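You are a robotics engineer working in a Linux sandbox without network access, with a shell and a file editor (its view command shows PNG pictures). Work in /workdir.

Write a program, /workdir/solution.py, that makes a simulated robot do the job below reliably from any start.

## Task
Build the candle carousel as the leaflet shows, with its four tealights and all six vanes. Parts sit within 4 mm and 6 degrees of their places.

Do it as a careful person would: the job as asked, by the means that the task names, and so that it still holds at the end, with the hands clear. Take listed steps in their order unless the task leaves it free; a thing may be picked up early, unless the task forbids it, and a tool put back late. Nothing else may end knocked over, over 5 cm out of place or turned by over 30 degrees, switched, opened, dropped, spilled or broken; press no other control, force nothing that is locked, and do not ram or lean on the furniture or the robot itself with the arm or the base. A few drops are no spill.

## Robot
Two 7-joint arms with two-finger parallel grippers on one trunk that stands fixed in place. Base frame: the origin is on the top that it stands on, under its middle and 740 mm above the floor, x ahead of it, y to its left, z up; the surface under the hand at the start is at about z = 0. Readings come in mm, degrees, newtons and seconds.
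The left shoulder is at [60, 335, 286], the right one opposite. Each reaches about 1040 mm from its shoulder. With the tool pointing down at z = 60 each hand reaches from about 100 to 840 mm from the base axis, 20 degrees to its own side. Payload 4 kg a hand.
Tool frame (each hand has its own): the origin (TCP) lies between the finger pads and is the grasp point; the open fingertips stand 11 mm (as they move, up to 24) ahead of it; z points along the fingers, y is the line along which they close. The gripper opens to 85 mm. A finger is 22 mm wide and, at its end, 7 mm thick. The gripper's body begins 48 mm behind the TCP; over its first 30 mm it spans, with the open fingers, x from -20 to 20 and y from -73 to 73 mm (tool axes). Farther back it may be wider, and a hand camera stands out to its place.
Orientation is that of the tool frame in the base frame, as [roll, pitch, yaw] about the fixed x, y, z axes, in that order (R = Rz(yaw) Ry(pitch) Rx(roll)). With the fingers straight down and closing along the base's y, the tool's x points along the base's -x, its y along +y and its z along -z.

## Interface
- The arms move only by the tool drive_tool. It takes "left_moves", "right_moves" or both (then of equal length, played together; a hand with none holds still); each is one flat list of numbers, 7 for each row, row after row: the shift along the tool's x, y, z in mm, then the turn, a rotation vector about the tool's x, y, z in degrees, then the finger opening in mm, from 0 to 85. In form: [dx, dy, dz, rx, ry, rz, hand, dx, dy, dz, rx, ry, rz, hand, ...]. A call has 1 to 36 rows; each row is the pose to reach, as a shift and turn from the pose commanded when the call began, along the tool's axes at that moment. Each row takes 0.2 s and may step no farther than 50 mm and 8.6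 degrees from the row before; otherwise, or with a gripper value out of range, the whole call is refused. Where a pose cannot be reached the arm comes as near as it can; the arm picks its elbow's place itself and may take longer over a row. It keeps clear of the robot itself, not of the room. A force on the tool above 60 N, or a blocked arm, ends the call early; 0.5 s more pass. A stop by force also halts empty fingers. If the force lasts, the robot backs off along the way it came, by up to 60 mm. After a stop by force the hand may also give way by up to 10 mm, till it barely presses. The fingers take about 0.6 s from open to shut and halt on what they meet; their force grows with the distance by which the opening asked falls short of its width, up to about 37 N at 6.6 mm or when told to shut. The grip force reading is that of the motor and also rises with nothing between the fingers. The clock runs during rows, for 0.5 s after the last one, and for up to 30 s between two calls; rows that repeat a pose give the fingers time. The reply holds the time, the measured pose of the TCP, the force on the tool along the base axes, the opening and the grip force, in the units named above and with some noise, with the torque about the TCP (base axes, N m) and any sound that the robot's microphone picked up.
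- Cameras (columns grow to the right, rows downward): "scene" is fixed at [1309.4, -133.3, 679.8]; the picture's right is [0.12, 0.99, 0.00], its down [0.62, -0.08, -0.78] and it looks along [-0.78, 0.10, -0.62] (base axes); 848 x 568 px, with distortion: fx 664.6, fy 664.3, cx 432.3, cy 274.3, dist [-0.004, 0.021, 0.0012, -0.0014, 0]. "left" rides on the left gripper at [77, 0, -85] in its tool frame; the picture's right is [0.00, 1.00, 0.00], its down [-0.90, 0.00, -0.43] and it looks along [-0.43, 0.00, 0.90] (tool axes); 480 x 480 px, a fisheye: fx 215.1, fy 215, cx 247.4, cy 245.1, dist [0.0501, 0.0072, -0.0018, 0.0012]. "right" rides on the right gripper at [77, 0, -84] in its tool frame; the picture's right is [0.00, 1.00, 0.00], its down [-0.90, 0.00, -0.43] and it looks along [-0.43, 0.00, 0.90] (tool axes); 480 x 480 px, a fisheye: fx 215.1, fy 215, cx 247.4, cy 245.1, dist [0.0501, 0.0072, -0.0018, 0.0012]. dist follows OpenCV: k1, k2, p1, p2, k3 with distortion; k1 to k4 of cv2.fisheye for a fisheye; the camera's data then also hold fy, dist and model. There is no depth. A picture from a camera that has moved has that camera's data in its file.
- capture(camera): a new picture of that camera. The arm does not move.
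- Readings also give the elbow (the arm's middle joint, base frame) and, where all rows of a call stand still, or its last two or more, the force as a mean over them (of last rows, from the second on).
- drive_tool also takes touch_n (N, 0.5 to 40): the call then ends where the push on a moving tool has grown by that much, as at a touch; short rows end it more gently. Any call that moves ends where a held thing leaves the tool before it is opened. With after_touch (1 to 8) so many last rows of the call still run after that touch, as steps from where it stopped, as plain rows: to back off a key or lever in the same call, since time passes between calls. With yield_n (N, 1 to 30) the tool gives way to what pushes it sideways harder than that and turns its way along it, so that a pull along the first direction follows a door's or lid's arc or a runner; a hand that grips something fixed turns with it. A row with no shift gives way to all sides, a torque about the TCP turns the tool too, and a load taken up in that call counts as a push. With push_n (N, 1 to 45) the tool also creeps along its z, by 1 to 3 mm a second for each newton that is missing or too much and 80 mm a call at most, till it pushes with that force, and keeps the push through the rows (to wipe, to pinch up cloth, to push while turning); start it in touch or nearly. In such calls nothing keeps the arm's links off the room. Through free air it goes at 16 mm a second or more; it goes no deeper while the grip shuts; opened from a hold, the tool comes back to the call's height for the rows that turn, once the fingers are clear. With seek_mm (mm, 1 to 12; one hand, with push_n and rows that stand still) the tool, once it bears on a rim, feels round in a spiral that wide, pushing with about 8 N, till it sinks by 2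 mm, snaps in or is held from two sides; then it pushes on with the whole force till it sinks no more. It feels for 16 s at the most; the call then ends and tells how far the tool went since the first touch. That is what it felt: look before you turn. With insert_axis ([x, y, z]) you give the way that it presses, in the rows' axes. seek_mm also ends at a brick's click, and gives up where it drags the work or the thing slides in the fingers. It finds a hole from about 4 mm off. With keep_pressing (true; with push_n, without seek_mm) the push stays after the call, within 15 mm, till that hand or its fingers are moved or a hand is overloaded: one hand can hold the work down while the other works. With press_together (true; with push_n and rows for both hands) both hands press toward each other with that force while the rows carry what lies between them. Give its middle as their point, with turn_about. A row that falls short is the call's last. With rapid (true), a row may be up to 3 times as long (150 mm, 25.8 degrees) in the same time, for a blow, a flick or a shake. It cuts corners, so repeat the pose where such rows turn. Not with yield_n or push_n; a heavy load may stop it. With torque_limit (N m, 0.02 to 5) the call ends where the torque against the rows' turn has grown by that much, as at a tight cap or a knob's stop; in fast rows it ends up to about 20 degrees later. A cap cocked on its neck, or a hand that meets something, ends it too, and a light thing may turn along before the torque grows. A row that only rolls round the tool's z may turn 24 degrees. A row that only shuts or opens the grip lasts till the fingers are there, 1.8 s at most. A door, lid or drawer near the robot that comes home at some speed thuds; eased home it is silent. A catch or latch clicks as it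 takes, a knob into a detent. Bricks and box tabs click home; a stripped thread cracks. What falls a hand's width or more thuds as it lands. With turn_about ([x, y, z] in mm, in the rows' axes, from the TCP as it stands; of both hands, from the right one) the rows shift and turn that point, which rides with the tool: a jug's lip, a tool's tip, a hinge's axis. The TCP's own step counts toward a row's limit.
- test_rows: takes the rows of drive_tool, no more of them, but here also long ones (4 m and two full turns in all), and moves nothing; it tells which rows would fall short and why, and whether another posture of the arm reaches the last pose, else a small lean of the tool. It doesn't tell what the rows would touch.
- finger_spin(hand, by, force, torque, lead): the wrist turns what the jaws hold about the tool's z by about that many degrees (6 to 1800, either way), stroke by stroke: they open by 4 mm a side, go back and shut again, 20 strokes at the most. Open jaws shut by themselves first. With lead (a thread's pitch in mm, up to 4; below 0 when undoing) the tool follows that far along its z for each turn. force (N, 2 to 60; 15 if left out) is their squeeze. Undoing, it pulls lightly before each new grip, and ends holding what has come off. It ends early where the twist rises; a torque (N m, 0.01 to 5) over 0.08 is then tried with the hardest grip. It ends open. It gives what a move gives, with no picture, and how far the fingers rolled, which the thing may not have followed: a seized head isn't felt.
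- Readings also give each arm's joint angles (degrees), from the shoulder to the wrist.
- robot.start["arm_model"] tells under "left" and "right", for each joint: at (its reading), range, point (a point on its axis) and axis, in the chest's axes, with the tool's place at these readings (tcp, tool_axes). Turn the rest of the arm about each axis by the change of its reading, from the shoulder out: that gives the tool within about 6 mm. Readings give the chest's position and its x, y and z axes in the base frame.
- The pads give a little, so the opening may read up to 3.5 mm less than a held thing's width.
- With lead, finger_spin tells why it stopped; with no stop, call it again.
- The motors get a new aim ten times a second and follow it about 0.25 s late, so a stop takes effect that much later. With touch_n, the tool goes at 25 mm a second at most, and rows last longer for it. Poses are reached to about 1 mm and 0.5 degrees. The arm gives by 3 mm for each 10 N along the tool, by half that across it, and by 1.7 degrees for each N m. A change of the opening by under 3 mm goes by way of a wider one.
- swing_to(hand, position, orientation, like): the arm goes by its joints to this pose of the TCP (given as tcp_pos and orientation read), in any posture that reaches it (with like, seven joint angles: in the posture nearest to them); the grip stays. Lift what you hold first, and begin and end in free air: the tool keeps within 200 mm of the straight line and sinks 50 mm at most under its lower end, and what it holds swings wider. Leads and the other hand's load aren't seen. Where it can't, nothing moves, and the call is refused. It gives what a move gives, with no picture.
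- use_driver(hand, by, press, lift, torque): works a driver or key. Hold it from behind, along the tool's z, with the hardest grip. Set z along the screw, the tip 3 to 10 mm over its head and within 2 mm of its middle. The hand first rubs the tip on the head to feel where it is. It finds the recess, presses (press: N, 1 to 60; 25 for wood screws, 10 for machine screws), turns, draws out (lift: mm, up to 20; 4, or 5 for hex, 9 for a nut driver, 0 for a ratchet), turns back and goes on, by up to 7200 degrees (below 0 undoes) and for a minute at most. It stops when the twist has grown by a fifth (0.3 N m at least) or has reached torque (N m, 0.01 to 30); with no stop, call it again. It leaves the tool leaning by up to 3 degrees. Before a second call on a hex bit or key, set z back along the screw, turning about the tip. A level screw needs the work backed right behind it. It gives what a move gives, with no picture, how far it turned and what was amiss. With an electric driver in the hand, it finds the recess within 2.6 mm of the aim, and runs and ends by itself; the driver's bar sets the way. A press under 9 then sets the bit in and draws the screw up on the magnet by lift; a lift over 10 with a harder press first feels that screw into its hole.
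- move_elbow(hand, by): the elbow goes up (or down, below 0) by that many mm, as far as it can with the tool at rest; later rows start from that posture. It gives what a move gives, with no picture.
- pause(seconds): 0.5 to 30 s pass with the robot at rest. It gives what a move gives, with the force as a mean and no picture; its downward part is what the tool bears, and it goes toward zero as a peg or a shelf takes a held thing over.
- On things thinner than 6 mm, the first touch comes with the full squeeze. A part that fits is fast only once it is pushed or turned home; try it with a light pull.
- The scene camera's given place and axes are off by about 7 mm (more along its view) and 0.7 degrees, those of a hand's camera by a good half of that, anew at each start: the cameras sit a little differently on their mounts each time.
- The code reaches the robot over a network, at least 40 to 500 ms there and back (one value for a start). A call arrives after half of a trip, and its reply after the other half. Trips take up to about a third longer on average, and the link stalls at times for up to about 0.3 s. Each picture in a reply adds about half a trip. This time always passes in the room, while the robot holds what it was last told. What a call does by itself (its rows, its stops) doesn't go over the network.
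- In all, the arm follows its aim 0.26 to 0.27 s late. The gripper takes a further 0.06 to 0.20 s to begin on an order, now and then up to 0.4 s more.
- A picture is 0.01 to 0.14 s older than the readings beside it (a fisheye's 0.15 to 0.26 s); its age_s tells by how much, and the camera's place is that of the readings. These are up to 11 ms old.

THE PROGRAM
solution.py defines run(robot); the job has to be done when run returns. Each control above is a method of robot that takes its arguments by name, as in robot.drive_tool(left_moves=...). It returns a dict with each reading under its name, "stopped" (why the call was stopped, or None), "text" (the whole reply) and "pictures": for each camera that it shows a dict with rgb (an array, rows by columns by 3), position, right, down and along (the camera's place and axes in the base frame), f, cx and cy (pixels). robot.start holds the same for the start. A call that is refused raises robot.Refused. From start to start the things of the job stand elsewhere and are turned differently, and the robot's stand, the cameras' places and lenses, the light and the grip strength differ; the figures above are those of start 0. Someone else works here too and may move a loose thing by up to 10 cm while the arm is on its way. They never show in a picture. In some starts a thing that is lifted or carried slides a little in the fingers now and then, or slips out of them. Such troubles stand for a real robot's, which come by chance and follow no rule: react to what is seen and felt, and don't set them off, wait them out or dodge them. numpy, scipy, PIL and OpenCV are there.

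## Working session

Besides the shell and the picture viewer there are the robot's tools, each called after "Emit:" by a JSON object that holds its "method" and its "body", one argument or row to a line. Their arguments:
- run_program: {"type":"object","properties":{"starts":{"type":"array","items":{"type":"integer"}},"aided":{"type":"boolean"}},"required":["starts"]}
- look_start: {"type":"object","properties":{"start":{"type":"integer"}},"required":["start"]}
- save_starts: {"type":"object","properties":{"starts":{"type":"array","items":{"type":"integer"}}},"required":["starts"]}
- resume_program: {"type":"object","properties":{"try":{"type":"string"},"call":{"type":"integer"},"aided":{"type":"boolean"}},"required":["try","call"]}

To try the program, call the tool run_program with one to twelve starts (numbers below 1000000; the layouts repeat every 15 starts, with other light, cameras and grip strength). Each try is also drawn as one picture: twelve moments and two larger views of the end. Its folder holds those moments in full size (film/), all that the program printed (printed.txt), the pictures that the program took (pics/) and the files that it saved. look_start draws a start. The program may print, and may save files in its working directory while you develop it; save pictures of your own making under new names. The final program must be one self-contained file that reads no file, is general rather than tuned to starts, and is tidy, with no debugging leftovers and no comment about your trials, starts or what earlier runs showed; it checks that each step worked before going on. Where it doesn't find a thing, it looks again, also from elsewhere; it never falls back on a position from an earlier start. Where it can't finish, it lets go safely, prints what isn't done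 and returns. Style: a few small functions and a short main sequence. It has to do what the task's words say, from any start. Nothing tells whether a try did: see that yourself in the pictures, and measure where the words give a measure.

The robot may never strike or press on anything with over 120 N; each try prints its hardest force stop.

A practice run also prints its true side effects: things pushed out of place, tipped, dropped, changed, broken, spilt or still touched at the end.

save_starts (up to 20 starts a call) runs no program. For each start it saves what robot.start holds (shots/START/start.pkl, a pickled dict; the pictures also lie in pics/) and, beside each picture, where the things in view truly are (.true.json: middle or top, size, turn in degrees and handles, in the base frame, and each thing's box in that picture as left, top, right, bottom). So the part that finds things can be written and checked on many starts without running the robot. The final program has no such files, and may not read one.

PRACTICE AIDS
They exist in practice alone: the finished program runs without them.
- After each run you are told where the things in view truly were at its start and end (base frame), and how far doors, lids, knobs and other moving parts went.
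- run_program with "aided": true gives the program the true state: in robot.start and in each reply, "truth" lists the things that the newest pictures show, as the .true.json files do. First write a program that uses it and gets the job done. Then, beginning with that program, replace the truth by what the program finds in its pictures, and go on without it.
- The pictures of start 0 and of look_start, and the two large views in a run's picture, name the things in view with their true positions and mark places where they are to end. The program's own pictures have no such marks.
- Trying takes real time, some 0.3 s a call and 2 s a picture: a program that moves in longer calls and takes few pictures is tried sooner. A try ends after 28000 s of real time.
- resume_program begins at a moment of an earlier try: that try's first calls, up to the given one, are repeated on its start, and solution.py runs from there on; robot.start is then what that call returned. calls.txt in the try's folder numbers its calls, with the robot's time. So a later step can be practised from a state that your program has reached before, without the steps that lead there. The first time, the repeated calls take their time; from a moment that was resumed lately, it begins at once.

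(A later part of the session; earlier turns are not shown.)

```bash
cd /workdir; cat src/e_work.py; cat src/z_debug.py
```

```text
# ------------------------------------------------------------------ finding things

LAID_OUT = {TEALIGHT: pose(z=MAT), POST: pose(z=MAT), SPINDLE: pose(z=MAT + 2),
            BRIDGE: pose(z=MAT + 12), HUB: pose(z=MAT), VANE: pose(z=MAT + 2.8, pitch=3)}
RESTS = {    # pitch and roll of the ways in which a part comes to lie
    TEALIGHT: [(0, 0), (90, 0), (180, 0)], POST: [(0, 0), (90, 0), (75, 0)], SPINDLE: [(31, 0), (45, 0), (104, 0)],
    BRIDGE: [(0, 0), (0, 90)], HUB: [(0, 0), (90, 0), (133, 0)],
    VANE: [(10, -34), (0, 133), (-8, 90), (-8, -90), (3, 0), (0, 172), (0, -62), (0, 55), (0, -135)],
}
NEARBY = 35    # how far a part may be from where it was just seen or put
COUNTS = {HUB: 1, BRIDGE: 1, SPINDLE: 1, POST: 2, TEALIGHT: 4, VANE: 6}


def rests(shape, tips=(0,)):
    """The poses of a part that lies on the table, or leans with one end on something."""
    poses = [pose(pitch=pitch + tip, roll=roll) for pitch, roll in RESTS[shape] for tip in tips]
    return [shifted(T, (0, 0, -apply(T, shape.points)[:, 2].min())) for T in poses]


def lookouts(bench, arm, point, close=False, high_enough=280):
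    """Goes round a point and yields views of it, each from another side."""
    point = np.array([*point[:2], 18])
    lean, distance = (grid((35, -10, 20, 5), range(190, 400, 40)) if close else grid((20, 5, 35, -10), range(300, 430, 40))).T
    arm.opening = 85
    for heading in bearing(arm.shoulder - point) + np.array([-60, 0, 60, 120, -120, 180]):
        poses = viewpoint(point, heading, distance, lean, -14)
        points = apply(poses, gripper(85).outline)
        floor = np.clip(bench.unknown(points), 0 if close else 190, high_enough)
        easy = arm.strain(poses) + strain_above(bench, arm, poses) < 5
        for T in poses[easy & (bench.headroom(points, 30) > 25) & (points[..., 2] > floor).all(1)]:
            if clearance(T, 85, bench.robot_points(arm)) > 40:
                try:
                    travel(bench, arm, T)
                    yield arm.look()
                except Trouble as trouble:
                    print(trouble)
                break


def in_threes(views):
    """The latest three views, each time that there is another; or the few that there are."""
    seen = []
    for view in views:
        seen.append(view)
        if len(seen) >= 3:
            yield seen[-3:]
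    if 0 < len(seen) < 3:
        yield seen


def find_base(bench, arm, point, radius):
    for view in lookouts(bench, arm, point, high_enough=230):
        for base in find([view], BASE, [pose()], spots_round(point, radius), bench.loose, least=0.55, up=4):
            note("base", [view], [base])  #D
            return base
    raise Trouble("the base is not to be seen")


def calibrate(bench, arm):
    """Finds how the camera really sits on the hand, from views of the base all round."""
    views, seen, base = [], [], bench.base
    for turn, distance, lean in ((20, 220, 20), (110, 250, 0), (200, 210, 25), (285, 240, -10)):
        options = grid(span(30, 10), span(30, 5))
        poses = viewpoint(base.middle, arm.side * turn + options[:, 0], distance, lean + options[:, 1])
        costs = 5 * arm.strain(poses) + abs(options).sum(1) + 3 * over(110, poses[:, 2, 3])
        T = poses[costs.argmin()]
        travel(bench, arm, T)
        views.append(arm.look())
        seen.append(track(views[-1:], Body(BASE, base.T, (6, 6, 3, 0, 0, 2))).T[:3, 3])
    A = np.vstack([np.c_[np.eye(3), -view.T[:3, :3]] for view in views] + [3 * np.eye(6)[2:3]])
    guess = np.linalg.lstsq(A, np.r_[np.concatenate(seen), 0], rcond=None)[0]
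    for view in views:
        view.T = view.T @ pose(*guess[3:])
    body = Body(BASE, pose(*guess[:2], 0, bearing(base.T[:3, 0])), (3, 3, 0.2, 0.05, 0.05, 3))
    rest = refine(views, [body], camera_give=(3, 3, 3, 0.5, 0.5, 0.5), reaches=(3, 2.5, 2, 1.5, 1.2, 1.2))
    note("calibrate " + ppose(pose(*guess[3:]) @ rest[arm.name]), views, [body])  #D
    if body.support > 0.8:
        arm.mount, base.T = arm.mount @ pose(*guess[3:]) @ rest[arm.name], body.T
    return body.support > 0.8


def rims(views, point):
    """Spots of the table round a point where all views show an edge, as at the rim of a mat."""
    spots = grid(span(300, 4), span(300, 4), [MAT / 2]) + [*point, 0]
    edges = [norm(view.at(view.grain(1.8), view.project(spots)), axis=1) for view in views]
    return spots[np.min(edges, axis=0) > 0.4]


def scan(bench, arm, shapes, point):
    """Looks round a point, from several sides, for the parts of these shapes as laid out."""
    missing = {shape: COUNTS[shape] for shape in shapes}
    for views in itertools.islice(in_threes(lookouts(bench, arm, point, high_enough=230)), 2):
        bench.rims = np.vstack([bench.rims, rims(views, point)])
        for shape in filter(missing.get, shapes):
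            found = find(views, shape, [LAID_OUT[shape]], spots_round(point, 260), bench.around(), missing[shape],
                         least=0.64 if shape is VANE else 0.56)
            note("scan", views, found, bench.things())  #D
            bench.loose += sorted(found, key=lambda b: norm(b.middle - arm.shoulder))
            bench.holders += [Body(HOLDERS[shape], pose(*b.T[:2, 3], 0, bearing(b.T[:3, 0])))
                              for b in found if shape in HOLDERS]
            missing[shape] -= len(found)
        if not any(missing.values()):
            return
    bench.lost.update({Body(shape, pose(*point)): 260 for shape in shapes for _ in range(missing[shape])})


def survey(bench):
    """Finds the base, calibrates both hand cameras on it and finds the parts."""
    retire(bench, bench.right)
    bench.base = find_base(bench, bench.left, (480, 0), 220)
    bench.mark_area()
    for arm, shapes, side in ((bench.left, (HUB, BRIDGE, SPINDLE, POST), (250, 220)),
                              (bench.right, (TEALIGHT, VANE), (700, -220))):
        for _ in range(3):
            if calibrate(bench, arm):
                break
            bench.base = find_base(bench, arm, bench.base.middle, 150)
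        else:
            raise Trouble(f"the {arm.name} camera cannot be calibrated")
        scan(bench, arm, shapes, side)
        bench.mark_area()


def candidates(views, shape, point, radius, others, close):
    """Bodies of a shape that lie in any way round a point; from close by, also leaning or raised."""
    if close:
        spots = spots_round(point, radius + norm((shape.probe - shape.middle)[:2]), (0, MAT, 18, 27))
        return find(views, shape, rests(shape, (0, -14, 14)), spots, others, 1, 0.55, up=2, rock=3)
    spots = spots_round(point, radius, [MAT / 2])
    spots[np.min([body.gaps(spots + (0, 0, 10)) for body in others], axis=0) < 0, 2] = 21
    return find(views, shape, rests(shape), spots, others, 2, 0.42, up=2, rock=3)


def locate(bench, arm, part, radius, close):
    for views in itertools.islice(in_threes(lookouts(bench, arm, part.middle, close)), 2):
        found = candidates(views, part.shape, part.middle, radius, bench.around(part), close)
        note("locate", views, found, bench.things(part))  #D
        yield from found


def seek(bench, part):
    """Looks for a lost part from afar if need be, and then from close by while keeping clear of it."""
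    arm, radius = bench.left if part.middle[1] > 0 else bench.right, bench.lost[part]
    bench.lost[part] = min(radius + 100, 400)
    retire(bench, arm.other)
    for hint in locate(bench, arm, part, radius, close=False) if radius > NEARBY else [part]:
        bench.loose.append(hint)
        found = next(locate(bench, arm, hint, NEARBY, close=True), None)
        bench.loose.remove(hint)
        if found:
            del bench.lost[part]
            bench.loose.append(found)
            return



# ---- practice hooks
import pickle, time, base64
np.set_printoptions(suppress=True, precision=2, linewidth=200)
_S = {'n': 0, 'truth': None, 't0': time.time(), 't': 0, 'calls': 0}
_DROPS = [{}]  # DROPS
_LOG, _print, _SAID = open('log.txt', 'w'), print, []
def print(*a):
    line = ' '.join(map(str, a)); _LOG.write(line + '\n'); _LOG.flush()
    if not line.startswith(('  ', '##')): _SAID.append('[c%d] %s' % (_S['calls'], line))
for _k, _s in HOLDERS.items(): _s.name = 'h_' + _k.name
_SHAPES = {s.name: s for s in (BASE, POST, TEALIGHT, SPINDLE, BRIDGE, HUB, VANE, COLUMN, *HOLDERS.values())}
def ppose(T): return '(%.1f %.1f %.1f | %.1f %.1f %.1f)' % (*T[:3, 3], *Rotation.from_matrix(T[:3, :3]).as_euler('ZYX', degrees=True))
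def _true(b):
    c = apply(b.T, (b.shape.points.min(0) + b.shape.points.max(0)) / 2)
    same = [t for t in _S['truth'] or [] if t['name'].endswith(b.shape.name)]
    if not same: return ''
    t = min(same, key=lambda t: norm(np.array(t['centre']) - c))
    return ' TRUE d%s y%d t%d' % ((np.array(t['centre']) - c).round(1), t['yaw'], t['tilt'])
def note(text, views=None, bodies=(), others=(), before=None):
    line = '## %s' % text
    if views:
        _S['n'] += 1
        line += ' [n%d]' % _S['n']
        def lens(v):
            d = dict(v.lens); d['rgb'] = cv2.imencode('.png', np.asarray(d['rgb'], np.uint8))[1]; return d
        pickle.dump({'text': text, 'before': before, 'views': [(lens(v), v.hand, v.T, [(g.shape.args, g.T) for g in v.grippers]) for v in views],
                     'bodies': [(b.shape.name, b.T, b.give, b.frame) for b in bodies], 'others': [(b.shape.name, b.T) for b in others], 'truth': _S['truth']}, open('n%03d.pkl' % _S['n'], 'wb'))
    for b in bodies:
        line += ' | %s %s s%.2f' % (b.shape.name, ppose(b.T), b.merit if text in ('locate', 'scan', 'base') else b.support) + (_true(b) if views else '')
    if text == 'locate': line += ' UNKNOWN ' + ' '.join('%s%s y%d t%d' % (t['name'][9:], np.array(t['centre']), t['yaw'], t['tilt']) for t in _unknown())
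    if before is not None: line += ' was ' + ppose(before)
    print(line)
_gripper = gripper
def gripper(*a):
    s = _gripper(*a); s.args = a
    return s
class _Spy:
    def __init__(s, robot):
        s.robot, s.start, s.Refused = robot, dict(robot.start), robot.Refused
        if _RESUME: s.start.setdefault('arm_model', _RESUME['arm_model'])
        _S['arm_model'] = s.start['arm_model']
    def __getattr__(s, name):
        def call(**kw):
            _S['calls'] += 1
            dropped = False
            if name == 'drive_tool' and _S.get('drop') and 'touch_n' not in kw:
                h = 'left' if 'left_moves' in kw else 'right'; arm = getattr(_S['bench'], h); m = np.reshape(kw[h + '_moves'], (-1, 7))
                if arm.load and len(m) > 7 and _RNG.random() < .7:
                    m = m[:_RNG.integers(2, len(m) + 1)].copy(); m[-2:, 6] = min(85, arm.hold.width + 14)
                    m = np.vstack([m] + [m[-1]] * 6); m[-3:, 6] = 0
                    kw, dropped, _S['drop'] = {h + '_moves': m.ravel().tolist()}, True, False
                    print('## DROP', arm.load.shape.name, 'at', ppose(arm.goal @ twist(m[-1, :6]) @ arm.load.T))
            r = getattr(s.robot, name)(**kw)
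            if dropped: r['stopped'] = 'dropped'
            if r.get('truth'): _S['truth'] = r['truth']
            _S['t'] = r.get('t', _S['t'])
            if name == 'drive_tool':
                h = 'left' if 'left_moves' in kw else 'right'; m = kw[h + '_moves']
                extra = {k: v for k, v in r.items() if not k.startswith(('left', 'right', 'chest', 'stopped in row')) and k not in ('t', 'text', 'stopped', 'truth', 'pictures')}
                stop = (r['stopped'] or '').replace('the force on the tool changed by as much as was asked', 'TOUCH').replace("; the commanded pose now lies on the row's line, as far along as the tool got", '').replace(' (%s hand)' % h, '').replace('stopped in ', '')
                print('  c%d t%.0f/%.0f %s n%d d%s p%s o%s F%s w%.1f j%s e%d %s %s %s' % (_S['calls'], r['t'], time.time() - _S['t0'], h[0], len(m) // 7, np.round(m[-7:-4], 1), np.array(r[h + '_tcp_pos']), hand_values(pose(0, 0, 0, *r[h + '_orientation'][::-1]))[3:].round(1), np.array(r[h + '_contact_force']), r[h + '_grip_width'], ','.join('%d' % a for a in r[h + '_joint angles']), r[h + '_elbow'][2], ','.join('%s=%s' % (k, np.round(v, 2)) for k, v in kw.items() if 'moves' not in k), stop, extra or ''))
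            if name == 'test_rows' and 'short' in r['text']: print('  TEST', r['text'][-190:])
            if name == 'swing_to': print('  SWING', r['t'], r[kw['hand'] + '_joint angles'], r[kw['hand'] + '_tcp_pos'], r['stopped'])
            if name == 'move_elbow': print('  ELBOW', kw, r[kw['hand'] + '_elbow'])
            return r
        return call
def _dump(o):
    if isinstance(o, Body): return ('Body', id(o), {k: _dump(v) for k, v in vars(o).items()})
    if isinstance(o, Shape): return ('Shape', o.name)
    if isinstance(o, list): return [_dump(v) for v in o]
    if isinstance(o, dict): return {k: _dump(v) for k, v in o.items()}
    return o
def _load(o, memo):
    if isinstance(o, tuple) and len(o) and isinstance(o[0], str) and o[0] == 'Body':
        if o[1] not in memo:
            b = memo[o[1]] = Body(BASE, np.eye(4)); vars(b).update({k: _load(v, memo) for k, v in o[2].items()})
        return memo[o[1]]
    if isinstance(o, tuple) and len(o) and isinstance(o[0], str) and o[0] == 'Shape': return _SHAPES[o[1]]
    if isinstance(o, list): return [_load(v, memo) for v in o]
    if isinstance(o, dict): return {k: _load(v, memo) for k, v in o.items()}
    return o
def checkpoint(bench):
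    bench.left.robot.pause(seconds=0.5)
    state = {'calls': _S['calls'], 'n': _S['n'], 'arm_model': _S['arm_model'],
             'bench': _dump({k: v for k, v in vars(bench).items() if k not in ('arms', 'left', 'right', 'lost')}),
             'arms': [{k: v for k, v in vars(a).items() if k not in ('robot', 'readings', 'other', 'hold')} for a in (bench.left, bench.right)]}
    pickle.dump(state, open('ck%04d.pkl' % _S['calls'], 'wb'))
    print('## CHECKPOINT call %d: %s' % (_S['calls'], ' '.join(b.shape.name for b in bench.fitted)))
_survey = survey
def survey(bench):
    if not _RESUME:
        _survey(bench)
        return checkpoint(bench)
    vars(bench).update(_load(_RESUME['bench'], {}))
    for a, d in zip((bench.left, bench.right), _RESUME['arms']): vars(a).update(d)
    _S['calls'], _S['n'] = _RESUME['calls'], _RESUME['n']
_install = install
_RNG = np.random.default_rng()
_DROPS = _DROPS[_RNG.integers(len(_DROPS))]
def _unknown():
    return [t for t in _S['truth'] or [] if all(norm(b.middle - t['centre']) > 9 for b in _S['bench'].things())]
def install(bench, step):
    _S['bench'], _S['drop'] = bench, _RNG.random() < _DROPS.get(step.shape.name, 0)
    try:
        _install(bench, step)
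    except Trouble as trouble:
        if not _DROPS or step.shape not in (TEALIGHT, VANE): raise
        print('SKIPPED', trouble); COUNTS[step.shape] -= 1; bench.lost.clear()
        bench.loose = [b for b in bench.loose if b.shape is not step.shape or abs(b.T - LAID_OUT[b.shape])[2].max() < 1]
    checkpoint(bench)
_seek = seek
def seek(bench, part):
    t0 = time.process_time(); _seek(bench, part); print('## seek cpu %.0f' % (time.process_time() - t0))
    true = [t for t in _unknown() if t['name'].endswith(part.shape.name)]
    if _DROPS and bench.lost.get(part, 0) > 200 and true:
        if true[0]['centre'][2] < -20: raise Trouble('on the floor')
        print('ASSISTED', part.shape.name)
        arm = bench.left if true[0]['centre'][1] > 0 else bench.right
        retire(bench, arm.other)
        for found in locate(bench, arm, Body(part.shape, shifted(part.T, true[0]['centre'] - part.middle)), 45, True):
            del bench.lost[part]; bench.loose.append(found); break
_run = run
def run(robot):
    try:
        _run(_Spy(robot))
    except Exception:
        import traceback; print(traceback.format_exc()[-900:])
    _print('; '.join(_SAID)[-700:], '| sim %.0f real %.0f' % (_S['t'], time.time() - _S['t0']))
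```

```bash
cd /workdir; cat src/f_grasp.py
```

```text
# ------------------------------------------------------------------ grasping

# Where a part is held: the middle of the contact, the width there and the gap of each open finger.
# The fingers close along y, after that is rolled about x and turned about z by one of the headings.
# A hold with leans suits the fitting, if the fingers stay above its floor.
Hold = collections.namedtuple("Hold", "point width gap headings leans floor roll sink", defaults=((), 0, 0, 19))
ROUND, SLIGHT, STEEP = range(0, 360, 15), range(-30, 15, 5), range(-75, 35, 5)
HOLDS = {    # the better ones first
    TEALIGHT: [Hold((0, 0, 12), 38, 8, ROUND, SLIGHT, 6.5), Hold((0, 0, 4), 38, 8, ROUND)],
    POST: [Hold((0, 0, z), 14, 10, ROUND, STEEP if z > 50 else (), z - 16) for z in (114, 70, 20)],
    SPINDLE: [Hold((0, 0, 150), 6, 12, ROUND, SLIGHT, 131), Hold((0, 0, 92), 14, 9, ROUND, STEEP[:10], 72)],
    BRIDGE: [Hold((x, 0, 6), width, 10, (0, 180), leans, 0, roll) for x in (0, 30, -30, 58, -58)
             for width, leans, roll in ((22, SLIGHT, 0), (12, (), 90))],
    HUB: [Hold((0, 0, 12), 60, 9, ROUND[2::4], SLIGHT, 5), Hold((0, 0, 36), 16, 8, ROUND)],
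    VANE: [Hold((11, 0, 19), 7, 5, (0,), SLIGHT, 13.5), Hold((20, 0, 18), 12, 5, (0, 180), roll=90),
           Hold((62, 0, 18), 2.4, 6, (0, 180), roll=117), Hold((0, 0, 8), 7, 5, (0, 180)),
           Hold((22, 0, 18), 7, 5, (0, 180)), Hold((82, 0, 18), 36, 5, (0, 180), roll=27),
           Hold((0, 0, -2), 12, 5, (90, 270), sink=5)],
}


def opened(hold):
    return hold.width + 2 * hold.gap


def room_below(T, hold, level):
    """How far the fingertips may pass the origin of each tool pose before they reach a level."""
    corner = 11 * abs(T[:, 2, 0]) + (opened(hold) / 2 + 8) * abs(T[:, 2, 1])
    return (T[:, 2, 3] - level - corner) / np.maximum(-T[:, 2, 2], 0.05)


def grasps(arm, part, hold, fitting):
    """The tool poses, in the part's frame, that take it by this hold as it lies, and their costs."""
    heading, lean = grid(hold.headings, hold.leans if fitting else range(-180, 180, 5)).T
    G = pose(*hold.point, heading, 0, hold.roll) @ pose(pitch=lean) @ DOWN
    surface = part.points[:, 2].min()
    sink = np.minimum(room_below(part.T @ G, hold, surface + 1.5), hold.sink)
    if fitting:
        sink = np.minimum(sink, room_below(G, hold, hold.floor))
    G = G @ pose(z=sink - fingertip(hold.width))
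    T = part.T @ G
    good = (T[:, 2, 2] < -0.5) & (abs(T[:, 2, 1]) < 0.68) & (sink > -3)
    G, T, sink, lean = G[good], T[good], sink[good], lean[good]
    points = apply(T, gripper(opened(hold)).outline)
    costs = (4 * arm.strain(T) + 2 * arm.strain(T @ pose(z=-60)) + 5 * over(4, sink)
             + 0.5 * (180 - tilt(T)) + 0.5 * fitting * abs(lean) + 60 * abs(T[:, 2, 1])
             + 200 * over(surface, points[..., 2].min(1)) + arm.repeats(T))
    return G, costs + random.uniform(0, 4, len(costs))


def standoff(bench, T, hold):
    """The pose back along the tool from which the open hand looks at the part, with nothing above."""
    poses = T @ pose(z=-np.arange(30, 260, 10))
    free = bench.headroom(apply(poses, gripper(opened(hold)).outline), 15) > 24
    return poses[free.argmax() if free.any() else -1]


def best_grasp(bench, arm, part, fitting, afterwards):
    """The cheapest grasp, counting the cost of what comes afterwards: cost, hold and tool pose."""
    holds = [(hold._replace(gap=gap), 12 * min(rank, 3) * fitting + 40 * (gap == 3))
             for rank, hold in enumerate(HOLDS[part.shape]) if hold.leans or not fitting for gap in (hold.gap, 3)]
    options = [(hold, G, cost + extra) for hold, extra in holds for G, cost in zip(*grasps(arm, part, hold, fitting))]
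    obstacles = bench.obstacles(part, *(b for b in bench.holders if norm((b.T - part.T)[:2, 3]) < 5))

    def room(i):
        hold, G, _ = options[i]
        if clearance(G, opened(hold), part.shape.points) < 1.5:
            return np.inf
        return cramp(part.T @ G, opened(hold), obstacles)

    def way_in(i):
        hold, G, _ = options[i]
        T = part.T @ G
        above, points = standoff(bench, T, hold), apply(T, gripper(opened(hold)).outline)
        line = shifted(T, np.linspace((0, 0, 0), (above - T)[:3, 3], 4)[1:])
        return (max(cramp(P, opened(hold), obstacles) for P in line) / 2 + 4 * strain_above(bench, arm, above)
                + over(bench.unknown(points), points[:, 2] + MAT).max())

    if not options:
        return np.inf, None, None
    cost, i = cheapest([cost for _, _, cost in options], room, way_in, lambda i: afterwards(*options[i][:2]))
    return cost, *options[i][:2]


def approach(bench, arm, part, hold, G):
    if norm((arm.other.T[:3, 3] - part.middle)[:2]) < 200:
        retire(bench, arm.other)
    arm.opening = opened(hold)
    travel(bench, arm, standoff(bench, part.T @ G, hold))


def pick(bench, arm, part, hold, G):
    """Looks at the part from the standoff and takes it up."""
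    views, above = [arm.look()], arm.goal
    seen = track(views, resting(part.shape, part.T), bench.things(part))
    note("pre-grasp", views, [seen], bench.things(part), part.T)  #D
    if seen.support < 0.5:
        bench.lose(part, 130)
        raise Trouble(f"the {part.shape.name} is not where it was")
    bench.lose(part, NEARBY)
    above, part.T = seen.T @ inv(part.T) @ above, seen.T
    if not (arm.aim(above @ pose(z=12), within=2) and arm.aim(part.T @ G, within=0.9)):
        if norm((arm.T - part.T @ G)[:3, 3]) > 6:
            arm.move(above)
            raise Trouble(f"the fingers met something beside the {part.shape.name}")
        arm.move(arm.T @ pose(z=-1.5))
    held = inv(arm.T) @ part.T
    held[1, 3] -= apply(held, hold.point)[1]
    arm.grip(0)
    if abs(arm.width - hold.width) > 3.5:
        arm.grip(opened(hold))
        arm.move(above)
        raise Trouble(f"the fingers missed the {part.shape.name}")
    del bench.lost[part]
    arm.load, arm.hold = Body(part.shape, held), hold
    arm.rise(30, step=6)
    if norm((part.middle - bench.base.middle)[:2]) < 170:
        arm.move(shifted(above, (0, 0, 30)), touch_n=5)


def release(arm, way=(0, 0, 1)):
    """Opens the fingers and draws back the given way. Returns the part as it was left."""
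    part, arm.load = Body(arm.load.shape, arm.T @ arm.load.T), None
    arm.grip(opened(arm.hold))
    below = part.points[:, 2].max() - arm.body().points[:, 2].min()
    arm.move(shifted(arm.goal, np.multiply(way, below + 30)), step=8)
    return part


def layings(shape, hold, G):
    """Hand poses that leave a held part at the origin, and their costs: less where it ends upright."""
    T = hand_pose(0, 0, 0, 0, *grid(span(60, 10), span(60, 10)).T)
    P = T @ inv(G)
    hand, part = apply(T, gripper(opened(hold)).outline), apply(P, shape.outline)
    level = np.minimum(hand[..., 2].min(1) - 2, part[..., 2].min(1))
    fall, middle = part[..., 2].min(1) - level, apply(P, shape.middle)
    askew = tilt(P @ pose(roll=15 * (shape is VANE)))    # a vane rights itself best from this side
    costs = (0.4 * askew + 30 * (askew > 33) + (middle[:, 2] - level) * (askew > 8) + 2 * fall
             + 0.3 * (180 - tilt(T)) + 5 * over(118, tilt(T)))
    return costs, shifted(T, -np.c_[middle[:, :2], level])


def set_down(bench, arm):
    """Lays the held part on a free spot, as nearly upright as the arm can turn it there."""
    costs, T = layings(arm.load.shape, arm.hold, inv(arm.load.T))
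    ways = [*np.argsort(costs)[:4], *(np.argmin(costs + 999 * (tilt(T) < least)) for least in (135, 150, 175))]
    spots = grid(span(400, 20), span(400, 20), [0]) + bench.base.T[:3, 3]
    spots = spots[bench.outside(spots) < 0]
    room = cKDTree(np.vstack([bench.rims, *(b.points for b in bench.around())])[:, :2]).query(spots[:, :2])[0]
    way, spot, heading = grid(np.unique(ways), np.argsort(-room)[:50], range(0, 360, 15)).astype(int).T
    poses, obstacles = pose(*spots[spot].T, heading) @ T[way], bench.obstacles()
    costs = 2 * costs[way] + 2 * over(min(room.max(), 70), room[spot]) + 4 * arm.strain(poses) + arm.repeats(poses)

    def surroundings(i):
        points = apply(poses[i], gripper(60).outline)
        return (3 * strain_above(bench, arm, poses[i]) + 3 * over(bench.unknown(points), points[:, 2] + MAT).max()
                + 3 * max(cramp(P, 60, obstacles) for P in shifted(poses[i], [(0, 0, 10), (0, 0, 70), (0, 0, 130)])))

    T = poses[cheapest(costs - costs.min(), surroundings)[1]]
    arm.tried.append(T)
    travel(bench, arm, shifted(T, (0, 0, 30)))
    arm.rise(-30, step=3, touch_n=2.5)
    bench.lose(release(arm, unit(np.array([0, 0, 0.5]) - T[:3, 2])), NEARBY)


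# ------------------------------------------------------------------ fitting

GIVES = {    # how far a fitted part may have moved since it was last seen
    BASE: (2, 2, 0, 0, 0, 1.5), TEALIGHT: (1, 1, 1, 2, 2, 0), POST: (0, 0, 0, 1, 1, 0),
    SPINDLE: (0, 0, 0, 2, 2, 0), BRIDGE: (2, 2, 1.5, 1, 1, 1), HUB: (2, 2, 1.5, 1.5, 1.5, 6),
    VANE: (1, 1, 1.5, 1.5, 2, 2),
}
IN_HAND = (3, 0.4, 3, 0.3, 3, 0.3)    # how far a held part may have slid, along and about the tool's axes
CAMERA_PLAY = (0.4, 0.4, 0.4, 0.05, 0.05, 0.05)

# A stage of a fitting: its anchor gives the frame of the seats, found by looking at the targets.
# The part enters `depth` above its seat; it waits `aside` while the cameras look.
Stage = collections.namedtuple("Stage", "anchor targets depth press aside", defaults=(0, pose()))
Step = collections.namedtuple("Step", "shape hand seats stages")


def on_base(bench):
    return bench.base.T


def on_posts(bench):
    a, b = (apply(post.T, (0, 0, 140)) for post in bench.placed(POST))
    return pose(*(a + b)[:2] / 2, 148, bearing(b - a))


def on_rod(bench):
    return pose(*apply(bench.placed(SPINDLE)[0].T, (0, 0, 170))[:2], 170, bearing(on_posts(bench)[:3, 0]))


def on_spindle(bench):
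    return shifted(on_rod(bench), (0, 0, 2))


def on_hub(bench):
    return bench.placed(HUB)[0].T


STEPS = [
    Step(TEALIGHT, "right", pose(*np.repeat(RINGS, 24, axis=0).T, 20, np.tile(ROUND, 4)), [Stage(on_base, (), 5)]),
    Step(POST, "left", pose(np.repeat((-SPAN, SPAN), 24), 0, 19.5, np.tile(ROUND, 2)), [Stage(on_base, (), 15, 15)]),
    Step(SPINDLE, "left", pose(z=22, yaw=ROUND), [Stage(on_base, (), 20)]),
    Step(BRIDGE, "left", pose(yaw=(0, 180)),
         [Stage(on_rod, (POST, SPINDLE), 22, aside=pose(y=40)), Stage(on_posts, (POST,), 15, 15, pose(yaw=22))]),
    Step(HUB, "left", pose(yaw=ROUND), [Stage(on_spindle, (SPINDLE, BRIDGE), 20, 15, pose(z=22))]),
    Step(VANE, "right", pose(yaw=range(0, 360, 60)) @ pose(SLOT, 0, 8), [Stage(on_hub, (HUB,), 14, 6)]),
]


def free_seats(bench, step):
    """The seats still empty; of the hub's slots those that keep it best balanced."""
    places = (step.stages[-1].anchor(bench) @ step.seats)[:, :3, 3]
    taken = np.zeros(len(places), bool)
    for body in bench.placed(step.shape):
        taken |= norm(places - body.T[:3, 3], axis=1) < 10
    seats = step.seats[~taken]
    if step.shape is VANE:
        lopsided = norm(seats[:, :2, 3] + step.seats[taken, :2, 3].sum(0), axis=1)
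        return seats[lopsided < lopsided.min() + 1]
    return seats


def best_seat(bench, arm, step, hold, G):
    """The cost of fitting the part with this grasp, and the seat where that is least."""
    seats, obstacles = free_seats(bench, step), bench.obstacles()
    T = step.stages[-1].anchor(bench) @ seats @ G
    costs = (4 * arm.strain(T) + 3 * arm.strain(shifted(T, (0, 0, 70)))
             + 0.2 * view_cost(bearing(-T[:, :3, 0]), stand_for(arm.other)))
    cost, i = cheapest(costs, lambda i: cramp(shifted(T[i], (0, 0, 8)), opened(hold), obstacles))
    return np.array(cost), seats[i]


def stand_for(arm):
    """The direction from the base in which a hand likes to watch."""
    return 95 if arm.side > 0 else -50


def view_cost(heading, azimuth):
    """A second camera adds most when it looks at the working hand from ahead and aside."""
    return over(abs(abs(wrap(azimuth - heading)) - 70), 25)


def watch(bench, arm, height, work, part):
    """Parks the idle hand beside the base, to see that height while the other hand works at a pose."""
    azimuth, lean, distance = grid(stand_for(arm) + span(50, 5), range(-25, 0, 5), (275, 305, 335)).T
    poses = viewpoint((*bench.base.middle[:2], height), azimuth + 180, distance, lean, 38 + lean)
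    points = apply(poses, gripper(85).outline)
    in_line = over(22, abs(wrap(azimuth - bearing(bench.base.T[:3, 0]), 180))) * (height < 190)
    costs = (0.5 * abs(azimuth - stand_for(arm)) + view_cost(hand_values(work)[3], azimuth) + 3 * in_line
             + 10 * arm.strain(poses) + over(lean, -25) + 0.3 * over(distance, 275)
             + 2 * over(30, bench.headroom(points, 30)) + over(bench.unknown(points), points[..., 2]).max(1)
             + 2 * over(230, norm((poses[:, :3, 3] - part.middle)[:, :2], axis=1))
             + 20 * (norm(poses[:, :3, 3] - arm.goal[:3, 3], axis=1) > 10))
    worker = apply(shifted(work, [(0, 0, 0), (0, 0, 50), (0, 0, 100)]), gripper(70).outline).reshape(-1, 3)
    T = poses[cheapest(costs, lambda i: 3 * over(45, clearance(poses[i], 85, worker)))[1]]
    arm.opening = 85
    if arm.misses(T):
        travel(bench, arm, T)


def follow(bench, views, shapes, others=()):
    """Updates the poses of the base and of the fitted parts of these shapes."""
    known = [bench.base, *(b for b in bench.fitted if b.shape in shapes)]
    for body in known:
        seen = track(views, Body(body.shape, body.T, GIVES[body.shape]), [*others, *bench.things(body)])
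        if body is bench.base and seen.support < 0.45:
            seen, *_ = find(views, BASE, [pose()], spots_round(body.middle, 130), others) + [seen]
        bench.move(body, seen.T)
    return known


def sight(bench, arm, targets):
    """Looks with both cameras at the held part, the base and the targets, and updates their poses."""
    views, load = [arm.look(), arm.other.look()], arm.load
    part = Body(load.shape, arm.T @ load.T, IN_HAND, arm.T @ pose(*apply(load.T, arm.hold.point)))
    known = follow(bench, views, targets, [part])
    seen = [Body(body.shape, body.T, GIVES[body.shape]) for body in known]
    track(views, part, bench.things())
    refine(views, [part, *seen], bench.things(*known), CAMERA_PLAY)
    note("sight", views, [part, *seen], bench.things(*known), arm.T @ load.T)  #D
    for body, fit in zip(known, seen):
        bench.move(body, fit.T)
    load.T = inv(arm.T) @ part.T


def lower(arm, T, force, beyond):
    """Goes down from over the pose T till it meets something. Returns how far above T it is."""
    arm.rise(T[2, 3] - beyond - arm.goal[2, 3], step=1.5, touch_n=force)
    return arm.T[2, 3] - T[2, 3]


def peck(arm, home, stage, scatter):
    """Lowers the part into its seat; where it meets the rim, tries again a little to the side."""
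    tip = arm.load.T[:3, 3]
    for miss in (0, scatter, 1.5 * scatter):
        aside = miss * toward(random.uniform(0, 360))
        if not arm.aim(shifted(home, aside + (0, 0, stage.depth + 2.5)), tip, 0.5, 5):
            note("touched in aim")  #D
            return False
        short = lower(arm, home, 2.5, 3)
        note("short %.1f, off %s" % (short, (apply(arm.T, tip) - apply(home, tip)).round(1)))  #D
        if short < stage.depth / 2 and stage.press:
            short = lower(arm, home, stage.press, 10)
            note("pressed short %.1f" % short)  #D
        if short < min(3.5, stage.depth / 2):
            return True
        arm.rise(over(stage.depth + 3, short))
    return False


def insert(bench, arm, stage, seat, waiting):
    """Sets the held part into its seat, going by what both cameras show just before."""
    def tool(aside=pose(), up=0):
        return shifted(stage.anchor(bench) @ seat @ aside @ inv(arm.load.T), (0, 0, up))

    for scatter in (0.5, 0.7, 1, 1.3):
        hover = tool(stage.aside, stage.depth + 10)
        if not waiting:
            travel(bench, arm, hover)
        elif not arm.move(hover, touch_n=4):
            arm.rise(10)
        sight(bench, arm, stage.targets)
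        waiting = norm((tool(stage.aside, stage.depth + 10) - hover)[:3, 3]) < 30
        if waiting and arm.move(tool(up=stage.depth + 10), touch_n=4):
            if peck(arm, tool(), stage, scatter):
                return
            arm.rise(8)
    raise Trouble(f"the {arm.load.shape.name} does not go in")


def accept(bench, views, step, part, slack=1):
    """Counts a part as fitted if the views show it in a seat. Returns it as it is seen otherwise."""
    give = GIVES[part.shape]
    seen = track(views, Body(part.shape, part.T, np.maximum(give, (1, 1, 1, 0, 0, 0))), bench.things())
    note("released", views, [seen], bench.things(), part.T)  #D
    place = min(step.stages[-1].anchor(bench) @ step.seats, key=lambda T: norm((T - seen.T)[:3, 3]))
    error = max(norm((seen.T - place)[:3, 3]) / 4.5, tilt(seen.T) / (6 if part.shape is TEALIGHT else 12))
    if seen.support < 0.45 or error > slack:
        return seen
    bench.fitted.append(seen if any(give[:3]) else Body(part.shape, place))


def inspect(bench, parts, slack):
    """Looks at some fitted parts from three sides; those out of their seats count as loose or lost."""
    retire(bench, bench.right)
    views = list(itertools.islice(lookouts(bench, bench.left, bench.base.middle, close=True), 3))
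    follow(bench, views, {POST, SPINDLE, HUB} - {part.shape for part in parts})
    note("inspect", views, [b for b in bench.things() if b not in parts and b not in bench.loose])  #D
    for part in parts:
        bench.fitted.remove(part)
        astray = accept(bench, views, next(step for step in STEPS if step.shape is part.shape), part, slack)
        if astray:
            print(f"a {part.shape.name} does not sit right")
            if astray.support > 0.6:
                bench.loose.append(astray)
            else:
                bench.lose(astray, 160)


def fit(bench, arm, step, part, hold, G):
    """Takes a part to its seat, lets go and checks that it sits."""
    _, seat = best_seat(bench, arm, step, hold, G)
    place = step.stages[-1].anchor(bench) @ seat
    approach(bench, arm, part, hold, G)
    watch(bench, arm.other, apply(place, step.shape.middle)[2], place @ G, part)
    pick(bench, arm, part, hold, G)
    for i, stage in enumerate(step.stages):
        insert(bench, arm, stage, seat, waiting=i > 0)
    part = release(arm)
    if accept(bench, [arm.look(), arm.other.look()], step, part):
        print("second look")  #D
        bench.fitted.append(part)
        inspect(bench, [part], 1.3)


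def handle(bench, step, part):
    """Fits the part with the hand that suits, or else turns it so that it can be fitted next."""
    arm, plans = getattr(bench, step.hand), []
    for extra, hand, fitting in ((0, arm, True), (120, arm.other, True), (150, arm, False), (200, arm.other, False)):
        if plans and min(plan[0] for plan in plans) < extra:
            break
        cost, hold, G = best_grasp(bench, hand, part, fitting, lambda hold, G: (
            best_seat(bench, hand, step, hold, G) if fitting else layings(part.shape, hold, G))[0].min())
        note("plan %s %s %s cost %.0f %s" % (part.shape.name, hand.name, fitting, cost, hold and (hold.point, hand_values(G).round(), hand_values(part.T @ G).round())))  #D
        plans.append((cost + extra, hand, fitting, hold, G))
    cost, hand, fitting, hold, G = min(plans, key=lambda plan: plan[0])
    if cost > 900:
        bench.lose(part, NEARBY)
        raise Trouble(f"the {part.shape.name} lies where the hands cannot take it")
    hand.tried.append(part.T @ G)
    if fitting:
        return fit(bench, hand, step, part, hold, G)
    retire(bench, hand.other)
    approach(bench, hand, part, hold, G)
    pick(bench, hand, part, hold, G @ pose(z=3))    # deep enough to feel the table under a flat part
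    set_down(bench, hand)


def unload(bench):
    """Puts down what a hand still holds; what has slipped out of it counts as lost."""
    for arm in bench.arms:
        if arm.slipped and arm.width > 3:
            arm.hold = arm.hold._replace(width=arm.width)
        if arm.slipped:
            bench.lose(Body(arm.load.shape, arm.T @ arm.load.T), 160)
            arm.load = None
        if arm.load:
            retire(bench, arm.other)
            set_down(bench, arm)


def install(bench, step):
    """Fits one more part of a step, starting afresh after each trouble."""
    count = len(bench.fitted)
    bench.left.tried, bench.right.tried = [], []
    for _ in range(12):
        try:
            unload(bench)
            for part in list(bench.lost):
                seek(bench, part)
            parts = [b for b in bench.loose if b.shape is step.shape]
            if not parts:
                raise Trouble(f"a {step.shape.name} is not to be found")
            handle(bench, step, parts[-1])
        except (Trouble, bench.left.robot.Refused) as trouble:
            print(trouble)
        if len(bench.fitted) > count:
            return
    raise Trouble(f"a {step.shape.name} could not be fitted")


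def unfinished(bench):
    return [step for step in STEPS if len(bench.placed(step.shape)) < COUNTS[step.shape]]


def assemble(bench):
    """Fits the parts in the leaflet's order, and again those that a last look finds out of place."""
    for _ in range(3):
        while unfinished(bench):
            install(bench, unfinished(bench)[0])
        inspect(bench, bench.placed(TEALIGHT) + bench.placed(VANE), 2.5)
        if not unfinished(bench):
            return


def run(robot):
    bench = Bench(robot)
    try:
        survey(bench)
        assemble(bench)
    except (Trouble, robot.Refused) as trouble:
        print(trouble)
    for arm in bench.arms:
        with contextlib.suppress(Trouble, robot.Refused):
            unload(bench)
            retire(bench, arm)
    for step in unfinished(bench):
        print(f"Not done: {COUNTS[step.shape] - len(bench.placed(step.shape))} x {step.shape.name} not fitted")
```

```bash
cd /workdir; cat src/c_vision.py
```

```text
# ------------------------------------------------------------------ vision

class Body:
    """A shape at a pose. A fit may move it by about `give`, along and about the axes of `frame`."""

    def __init__(self, shape, T, give=(0,) * 6, frame=None):
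        self.shape, self.T, self.give = shape, T, np.array(give, float)
        self.frame = pose(*T[:3, 3]) if frame is None else frame
        self.support = self.all_round = 0.0

    @property
    def points(self):
        return apply(self.T, self.shape.points)

    @property
    def middle(self):
        return apply(self.T, self.shape.middle)

    def hides(self, points, eye):
        return self.shape.hides(apply(inv(self.T), points), apply(inv(self.T), eye))

    def gaps(self, points):
        return self.shape.gaps(apply(inv(self.T), points))

    def moved(self, v):
        return self.frame @ twist(v) @ inv(self.frame) @ self.T


class View:
    """A picture of a fisheye hand camera, with the camera's pose."""

    def __init__(self, picture, hand, mount):
        self.hand, self.lens = hand, picture
        u, _, v = np.linalg.svd(np.array([picture[k] for k in ("right", "down", "along")]).T)
        self.T = pose(*picture["position"])
        self.T[:3, :3] = u @ v
        self.T = self.T @ mount
        self.rgb = np.array(picture["rgb"], np.float32)
        red, green, blue = np.moveaxis(self.rgb, -1, 0)
        red += (red > 245) * over(green + 0.7 * (green - blue), red)    # overexposed wood would be yellow
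        h, s, v = cv2.split(cv2.cvtColor(cv2.GaussianBlur(self.rgb, (0, 0), 0.7) / 255, cv2.COLOR_RGB2HSV))
        self.colours = np.dstack([np.exp(-(wrap(h - hue) / 13) ** 2) * np.clip(s / 0.12 - 1, 0, 1) for hue in HUES]
                                 + [np.clip(np.minimum(0.46 - s, v - 0.45) / 0.15, 0, 1), np.ones_like(s)])
        self.grippers, self.maps = [], {}

    @property
    def eye(self):
        return self.T[:3, 3]

    def project(self, points, T=None):
        T = (self.T if T is None else T).astype(points.dtype)
        x, y, z = np.tensordot(T[:3, :3].T, points - T[:3, 3], (1, -1))
        r = np.sqrt(x * x + y * y) + 1e-9
        angle = np.arctan2(r, z)
        square, (k1, k2, k3, k4) = np.minimum(angle, 1.4) ** 2, map(float, self.lens["dist"])
        scale = angle / r * (1 + square * (k1 + square * (k2 + square * (k3 + square * k4))))
        return np.stack([self.lens["f"] * scale * x + self.lens["cx"],
                         self.lens["fy"] * scale * y + self.lens["cy"]], -1)

    def inside(self, uv):
        size = np.array(self.rgb.shape[1::-1])
        return norm(uv - size / 2, axis=-1) < size.min() / 2 - 4

    def sees(self, points, others=()):
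        hidden = np.any([body.hides(points, self.eye) for body in [*others, *self.grippers]], axis=0)
        return self.inside(self.project(points)) & ~hidden

    def at(self, image, uv, channel=slice(None)):
        u, v = np.moveaxis(np.rint(uv).astype(int), -1, 0)
        return image[v.clip(0, image.shape[0] - 1), u.clip(0, image.shape[1] - 1), channel]

    def likeness(self, uv, hue):
        """How well the pixels match a colour, from 0 to 1."""
        return self.at(self.colours, uv, hue)

    def grain(self, blur):
        """Per pixel, the direction of the nearest edge as a double-angle vector, up to length 1."""
        if blur not in self.maps:
            image = cv2.GaussianBlur(np.log(self.rgb + 30), (0, 0), 0.6)
            gx, gy = (cv2.Sobel(image, cv2.CV_32F, i, 1 - i, scale=1 / 8) for i in (1, 0))
            xx, yy, xy = (cv2.GaussianBlur((a * b).sum(2), (0, 0), blur)
                          for a, b in ((gx, gx), (gy, gy), (gx, gy)))
            self.maps[blur] = np.dstack([xx - yy, 2 * xy]) / (xx + yy + 0.0015)[..., None]
        return self.maps[blur]

    def samples(self, shape, T, others=()):
        """The visible edge samples of a shape: indices, pixels and outward normals."""
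        eye = apply(inv(T), self.eye)
        index = shape.facing(eye)
        index = index[~shape.hides(shape.points[index], eye)]
        if tilt(T) < 8 and T[2, 3] > MAT - 2:
            index = index[apply(T, shape.points[index])[:, 2] > shape.holder]
        for other in [*others, *self.grippers]:
            index = index[~other.hides(apply(T, shape.points[index]), self.eye)]
        uv, ahead, out = (self.project(apply(T, shape.points[index] + 0.1 * d))
                          for d in (0, shape.along[index], shape.outward[index]))
        normal = unit(ahead - uv)[:, ::-1] * [1, -1]
        normal *= np.where(((out - uv) * normal).sum(1) < 0, -1, 1)[:, None]
        keep = self.inside(uv)
        return index[keep], uv[keep], normal[keep]

    def edges(self, shape, index, uv, normal, reach):
        """For each sample, the best edge along its normal: offset in pixels and quality."""
        steps = span(reach + 1, 0.25)
        profile = 0
        for side in (-0.8, 0, 0.8):
            q = (uv + side * normal[:, ::-1] * [1, -1])[:, None] + steps[:, None] * normal[:, None]
            profile += cv2.remap(self.rgb, q.astype(np.float32), None, cv2.INTER_CUBIC) / 3
        change, steps = profile[:, 4:] - profile[:, :-4], steps[2:-2]
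        rise = np.where(shape.drawn[index, None], np.maximum(change @ [0.7, 0.7, 0.1], 0),
                        norm(change, axis=2))
        contrast = rise / (profile[:, 2:-2].mean(2) + 30)
        within = uv[:, None] + (steps[:, None] - 1.5) * normal[:, None]
        quality = (contrast ** 2 / (contrast ** 2 + 0.08 ** 2)
                   * (0.15 + 0.85 * self.likeness(within, shape.hue[index, None])))
        peak = (rise[:, 1:-1] >= rise[:, :-2]) & (rise[:, 1:-1] > rise[:, 2:])
        best = (peak * (quality * np.exp(-0.7 * (steps / reach) ** 2))[:, 1:-1]).argmax(1) + 1
        rows = np.arange(len(uv))
        a, b, c = (rise[rows, best + k] for k in (-1, 0, 1))
        fine = np.clip(0.5 * (a - c) / np.minimum(a - 2 * b + c, -1e-6), -1, 1)
        return steps[best] + 0.25 * fine, quality[rows, best] * peak[rows, best - 1]


def shares(found, seen):
    """The share of a shape's edges that was found, and its mean with that on the weakest side."""
    share = found[..., 0] / (seen[0] + 3)
    prior = 0.05 * seen[0] + 1
    return share, (share + ((found + prior * share[..., None]) / (seen + prior)).min(-1)) / 2


def match(views, shape, T, poses, others=(), blur=1.2):
    """How well the shape's edges lie on the pictures' edges, for each of some poses near T."""
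    found, seen = np.zeros((len(poses), 7)), np.zeros(7)
    for view in views:
        index, _, normal = view.samples(shape, T, others)
        every = max(1, len(index) // 50)
        index, normal = index[::every], np.float32(normal[::every])
        uv = view.project(apply(np.float32(poses), np.float32(shape.points[index])))
        grain = view.at(view.grain(blur), uv)
        score = grain[..., 0] * (normal[:, 0] ** 2 - normal[:, 1] ** 2) + grain[..., 1] * 2 * normal.prod(1)
        colour = view.likeness(uv - (1 + blur) * normal, shape.hue[index])
        found += (over(score, 0) * (0.15 + 0.85 * colour)) @ shape.sides[index] * every
        seen += shape.sides[index].sum(0) * every
    return shares(found, seen)[1]


def best_apart(scores, marks, count, gap):
    """The indices of the best scores whose marks, a few points each, lie apart."""
    scores, chosen = scores.copy(), []
    while len(chosen) < count and (scores > -1).any():
        chosen.append(scores.argmax())
        scores[norm(marks - marks[chosen[-1]], axis=-1).max(1) < gap] = -1
    return chosen


def guesses(views, body, others, wide):
    """A few poses that suit the pictures, drawn from within `wide` times the body's give."""
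    moves = wide * body.give * random.uniform(-1, 1, (int(1000 * wide), 6))
    lever = norm(apply(inv(body.frame) @ body.T, body.shape.corners), axis=1).max()
    nudge = np.minimum(body.give / 2, np.repeat([1, 60 / lever], 3))
    for blur, count, scatter in ((1.8, 16, 1.2), (1.2, 8, 0.5), (1.2, 4, 0)):
        poses = body.moved(moves)
        scores = match(views, body.shape, body.T, poses, others, blur)
        best = best_apart(scores, apply(poses, body.shape.marks), count, 2.5)
        moves = np.repeat(moves[best], 80, axis=0)
        moves += scatter * nudge * random.normal(size=moves.shape)
    return poses[best]


def refine(views, bodies, others=(), camera_give=None, reaches=(2.5, 2, 1.5, 1.2, 1.2)):
    """Fits the bodies' poses to the edges, and with camera_give also each hand's camera.

    Sets each body's support, the share of its edges that were found. Returns the cameras'
    corrections by hand.
    """
    hands = sorted({view.hand for view in views})
    give = np.concatenate([b.give for b in bodies] + [camera_give or (0,) * 6] * len(hands))
    x = np.zeros((len(bodies) + len(hands), 6))
    starts = [Body(b.shape, b.T, frame=b.frame) for b in bodies]
    cameras = [view.T for view in views]
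    for reach in reaches:
        J, misses, weights, found = [], [], [], np.zeros((len(bodies), 2, 7))
        for (view, camera), (i, body) in itertools.product(zip(views, cameras), enumerate(bodies)):
            rest = [b for b in [*bodies, *others] if b is not body]
            index, uv, normal = view.samples(body.shape, body.T, rest)
            if len(index) == 0:
                continue
            miss, quality = view.edges(body.shape, index, uv, normal, reach)
            found[i] += [np.minimum(1, 2 * quality) * (abs(miss) < 0.9), np.ones(len(miss))] @ body.shape.sides[index]
            points, j = body.shape.points[index], len(bodies) + hands.index(view.hand)
            rows = np.zeros((len(index), *x.shape))
            for k, step in enumerate(0.01 * np.eye(6)):
                by_body = view.project(apply(starts[i].moved(x[i] + step), points))
                by_camera = view.project(apply(body.T, points), camera @ twist(x[j] + step))
                rows[:, i, k], rows[:, j, k] = (100 * ((q - uv) * normal).sum(1)
                                                for q in (by_body, by_camera))
            J.append(rows.reshape(len(index), -1) * give)
            misses.append(miss)
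            weights.append(quality)
        if not J:
            break
        J, miss, quality = np.vstack(J), np.concatenate(misses), np.concatenate(weights)
        known, step = x.ravel() / np.maximum(give, 1e-9), np.zeros(len(give))
        for _ in range(6):
            w = quality / (1 + ((miss - J @ step) / (0.35 * reach)) ** 2) ** 2
            step = np.linalg.solve(J.T * w @ J + np.eye(len(give)), J.T @ (w * miss) - known)
        x += (step * give).reshape(x.shape)
        for body, start, v, (good, seen) in zip(bodies, starts, x, found):
            body.T, (body.support, body.all_round) = start.moved(v), shares(good, seen)
        for view, camera in zip(views, cameras):
            view.T = camera @ twist(x[len(bodies) + hands.index(view.hand)])
    return {hand: twist(v) for hand, v in zip(hands, x[len(bodies):])}


def track(views, body, others=()):
    """Fits the body anew, searching ever wider round its pose while it is poorly supported."""
    def fitted(T):
        trial = Body(body.shape, T, body.give, body.frame)
        refine(views, [trial], others)
        return trial

    def merit(trial):
        way = apply(trial.T, body.shape.corners) - apply(body.T, body.shape.corners)
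        return trial.support - 0.02 * np.sqrt(norm(way, axis=1).mean())

    best = fitted(body.T)
    for wide, enough in ((2, 0.88), (6, 0.65)):
        if best.support < enough:
            best = max([best, *map(fitted, guesses(views, body, others, wide))], key=merit)
    body.T, body.support, body.all_round = best.T, best.support, best.all_round
    return body


def resting(shape, T, up=0.1, rock=0.1):
    """A body that may have slid and turned on a level surface, and risen and rocked a little."""
    turn = 3 if shape.period or tilt(T) > 20 else 0
    return Body(shape, T, (3, 3, up, rock, rock, turn), pose(*apply(T, shape.probe)))


def sweep(views, shape, rest, spots):
    """Scores and poses of a shape that lies in one way with its probe over any spot, turned any way."""
    probe = apply(rest, shape.probe)
    spots = spots + [0, 0, probe[2]]
    hue = shape.main_hue if tilt(rest) < 45 else ANY
    spots = spots[np.max([v.likeness(v.project(spots), hue) * v.sees(spots) for v in views], axis=0) > 0.4]
    _, cells = np.unique((spots - spots.min(0, initial=2000))[:, :2] // 120, axis=0, return_inverse=True)
    period = shape.period if abs(rest[2, 2]) > 0.99 else 360
    for cell in np.unique(cells):
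        group = pose(*spots[cells == cell].T)
        for turned in pose(yaw=range(0, period or 1, 5)) @ pose(*-probe) @ rest:
            scores = match(views, shape, group.mean(0) @ turned, group @ turned, blur=1.8)
            best = np.argsort(-scores)[:12 if period else 60]
            yield scores[best], group[best] @ turned


def presence(views, body, others):
    """How much of a body's near side the pictures show in its colours; 0 where it is another part.

    A holder's edges pass for a vane and an empty ring for an upturned tealight, so these count little.
    """
    points, hues = apply(body.T, body.shape.patches), body.shape.patch_hue
    weights, shown, whole = np.where(hues == ANY, 0.5, 1), 0, 1e-6
    for other in others:
        if other.shape in COUNTS and (other.gaps(points) < 4).mean() > 0.4:
            return 0
        if other.shape in HOLDERS.values():
            weights[other.gaps(points) < 10] = 0.15
        if other.shape is BASE:
            in_ring = cKDTree(RINGS).query(apply(inv(other.T), points)[:, :2])[0] < 21
            weights[in_ring & (hues == METAL)] = 0.1
    for view in views:
        like = weights * view.likeness(view.project(points), hues) * view.sees(points + (0, 0, 3), others)
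        facing = (unit(apply(inv(body.T), view.eye) - body.shape.patches) * body.shape.patch_normal).sum(1)
        area = over(facing, 0) * ~body.hides(points, view.eye)
        shown, whole = shown + like @ area, whole + area.sum()
    return shown / whole


def find(views, shape, rests, spots, others=(), count=1, least=0.5, **give):
    """Up to count bodies of a shape that lie over some of the spots, the surest first."""
    @functools.cache
    def merit(body):
        return body.all_round * min(1, presence(views, body, others) / 0.72) ** 0.5

    likely, kept = [], []
    for swept in filter(None, (list(sweep(views, shape, rest, spots)) for rest in rests)):
        scores, poses = map(np.concatenate, zip(*swept))
        rough = {resting(shape, poses[i], **give): scores[i]
                 for i in best_apart(scores, apply(poses, shape.marks), 10 * count + 90 // len(rests), 10)}
        ranked = sorted(rough, key=lambda body: -rough[body] * presence(views, body, others) ** 0.5)
        likely += ranked[:5 * count + 36 // len(rests)]
    for body in likely:
        refine(views, [body], others)
    marks = np.array([apply(body.T, shape.marks) for body in likely])
    found = [track(views, resting(shape, likely[i].T, **give), others)
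             for i in best_apart(np.array([merit(body) for body in likely]), marks, 2 * count + 6, 6)]
    for body in sorted(found, key=merit, reverse=True):
        body.merit = merit(body)  #D
        if merit(body) >= least and presence(views, body, kept):
            kept.append(body)
    return kept[:count]


def spots_round(point, radius, levels=(0,)):
    spots = grid(span(radius, 4), span(radius, 4), levels)
    return spots[norm(spots[:, :2], axis=1) <= radius] + [*point[:2], 0]
```

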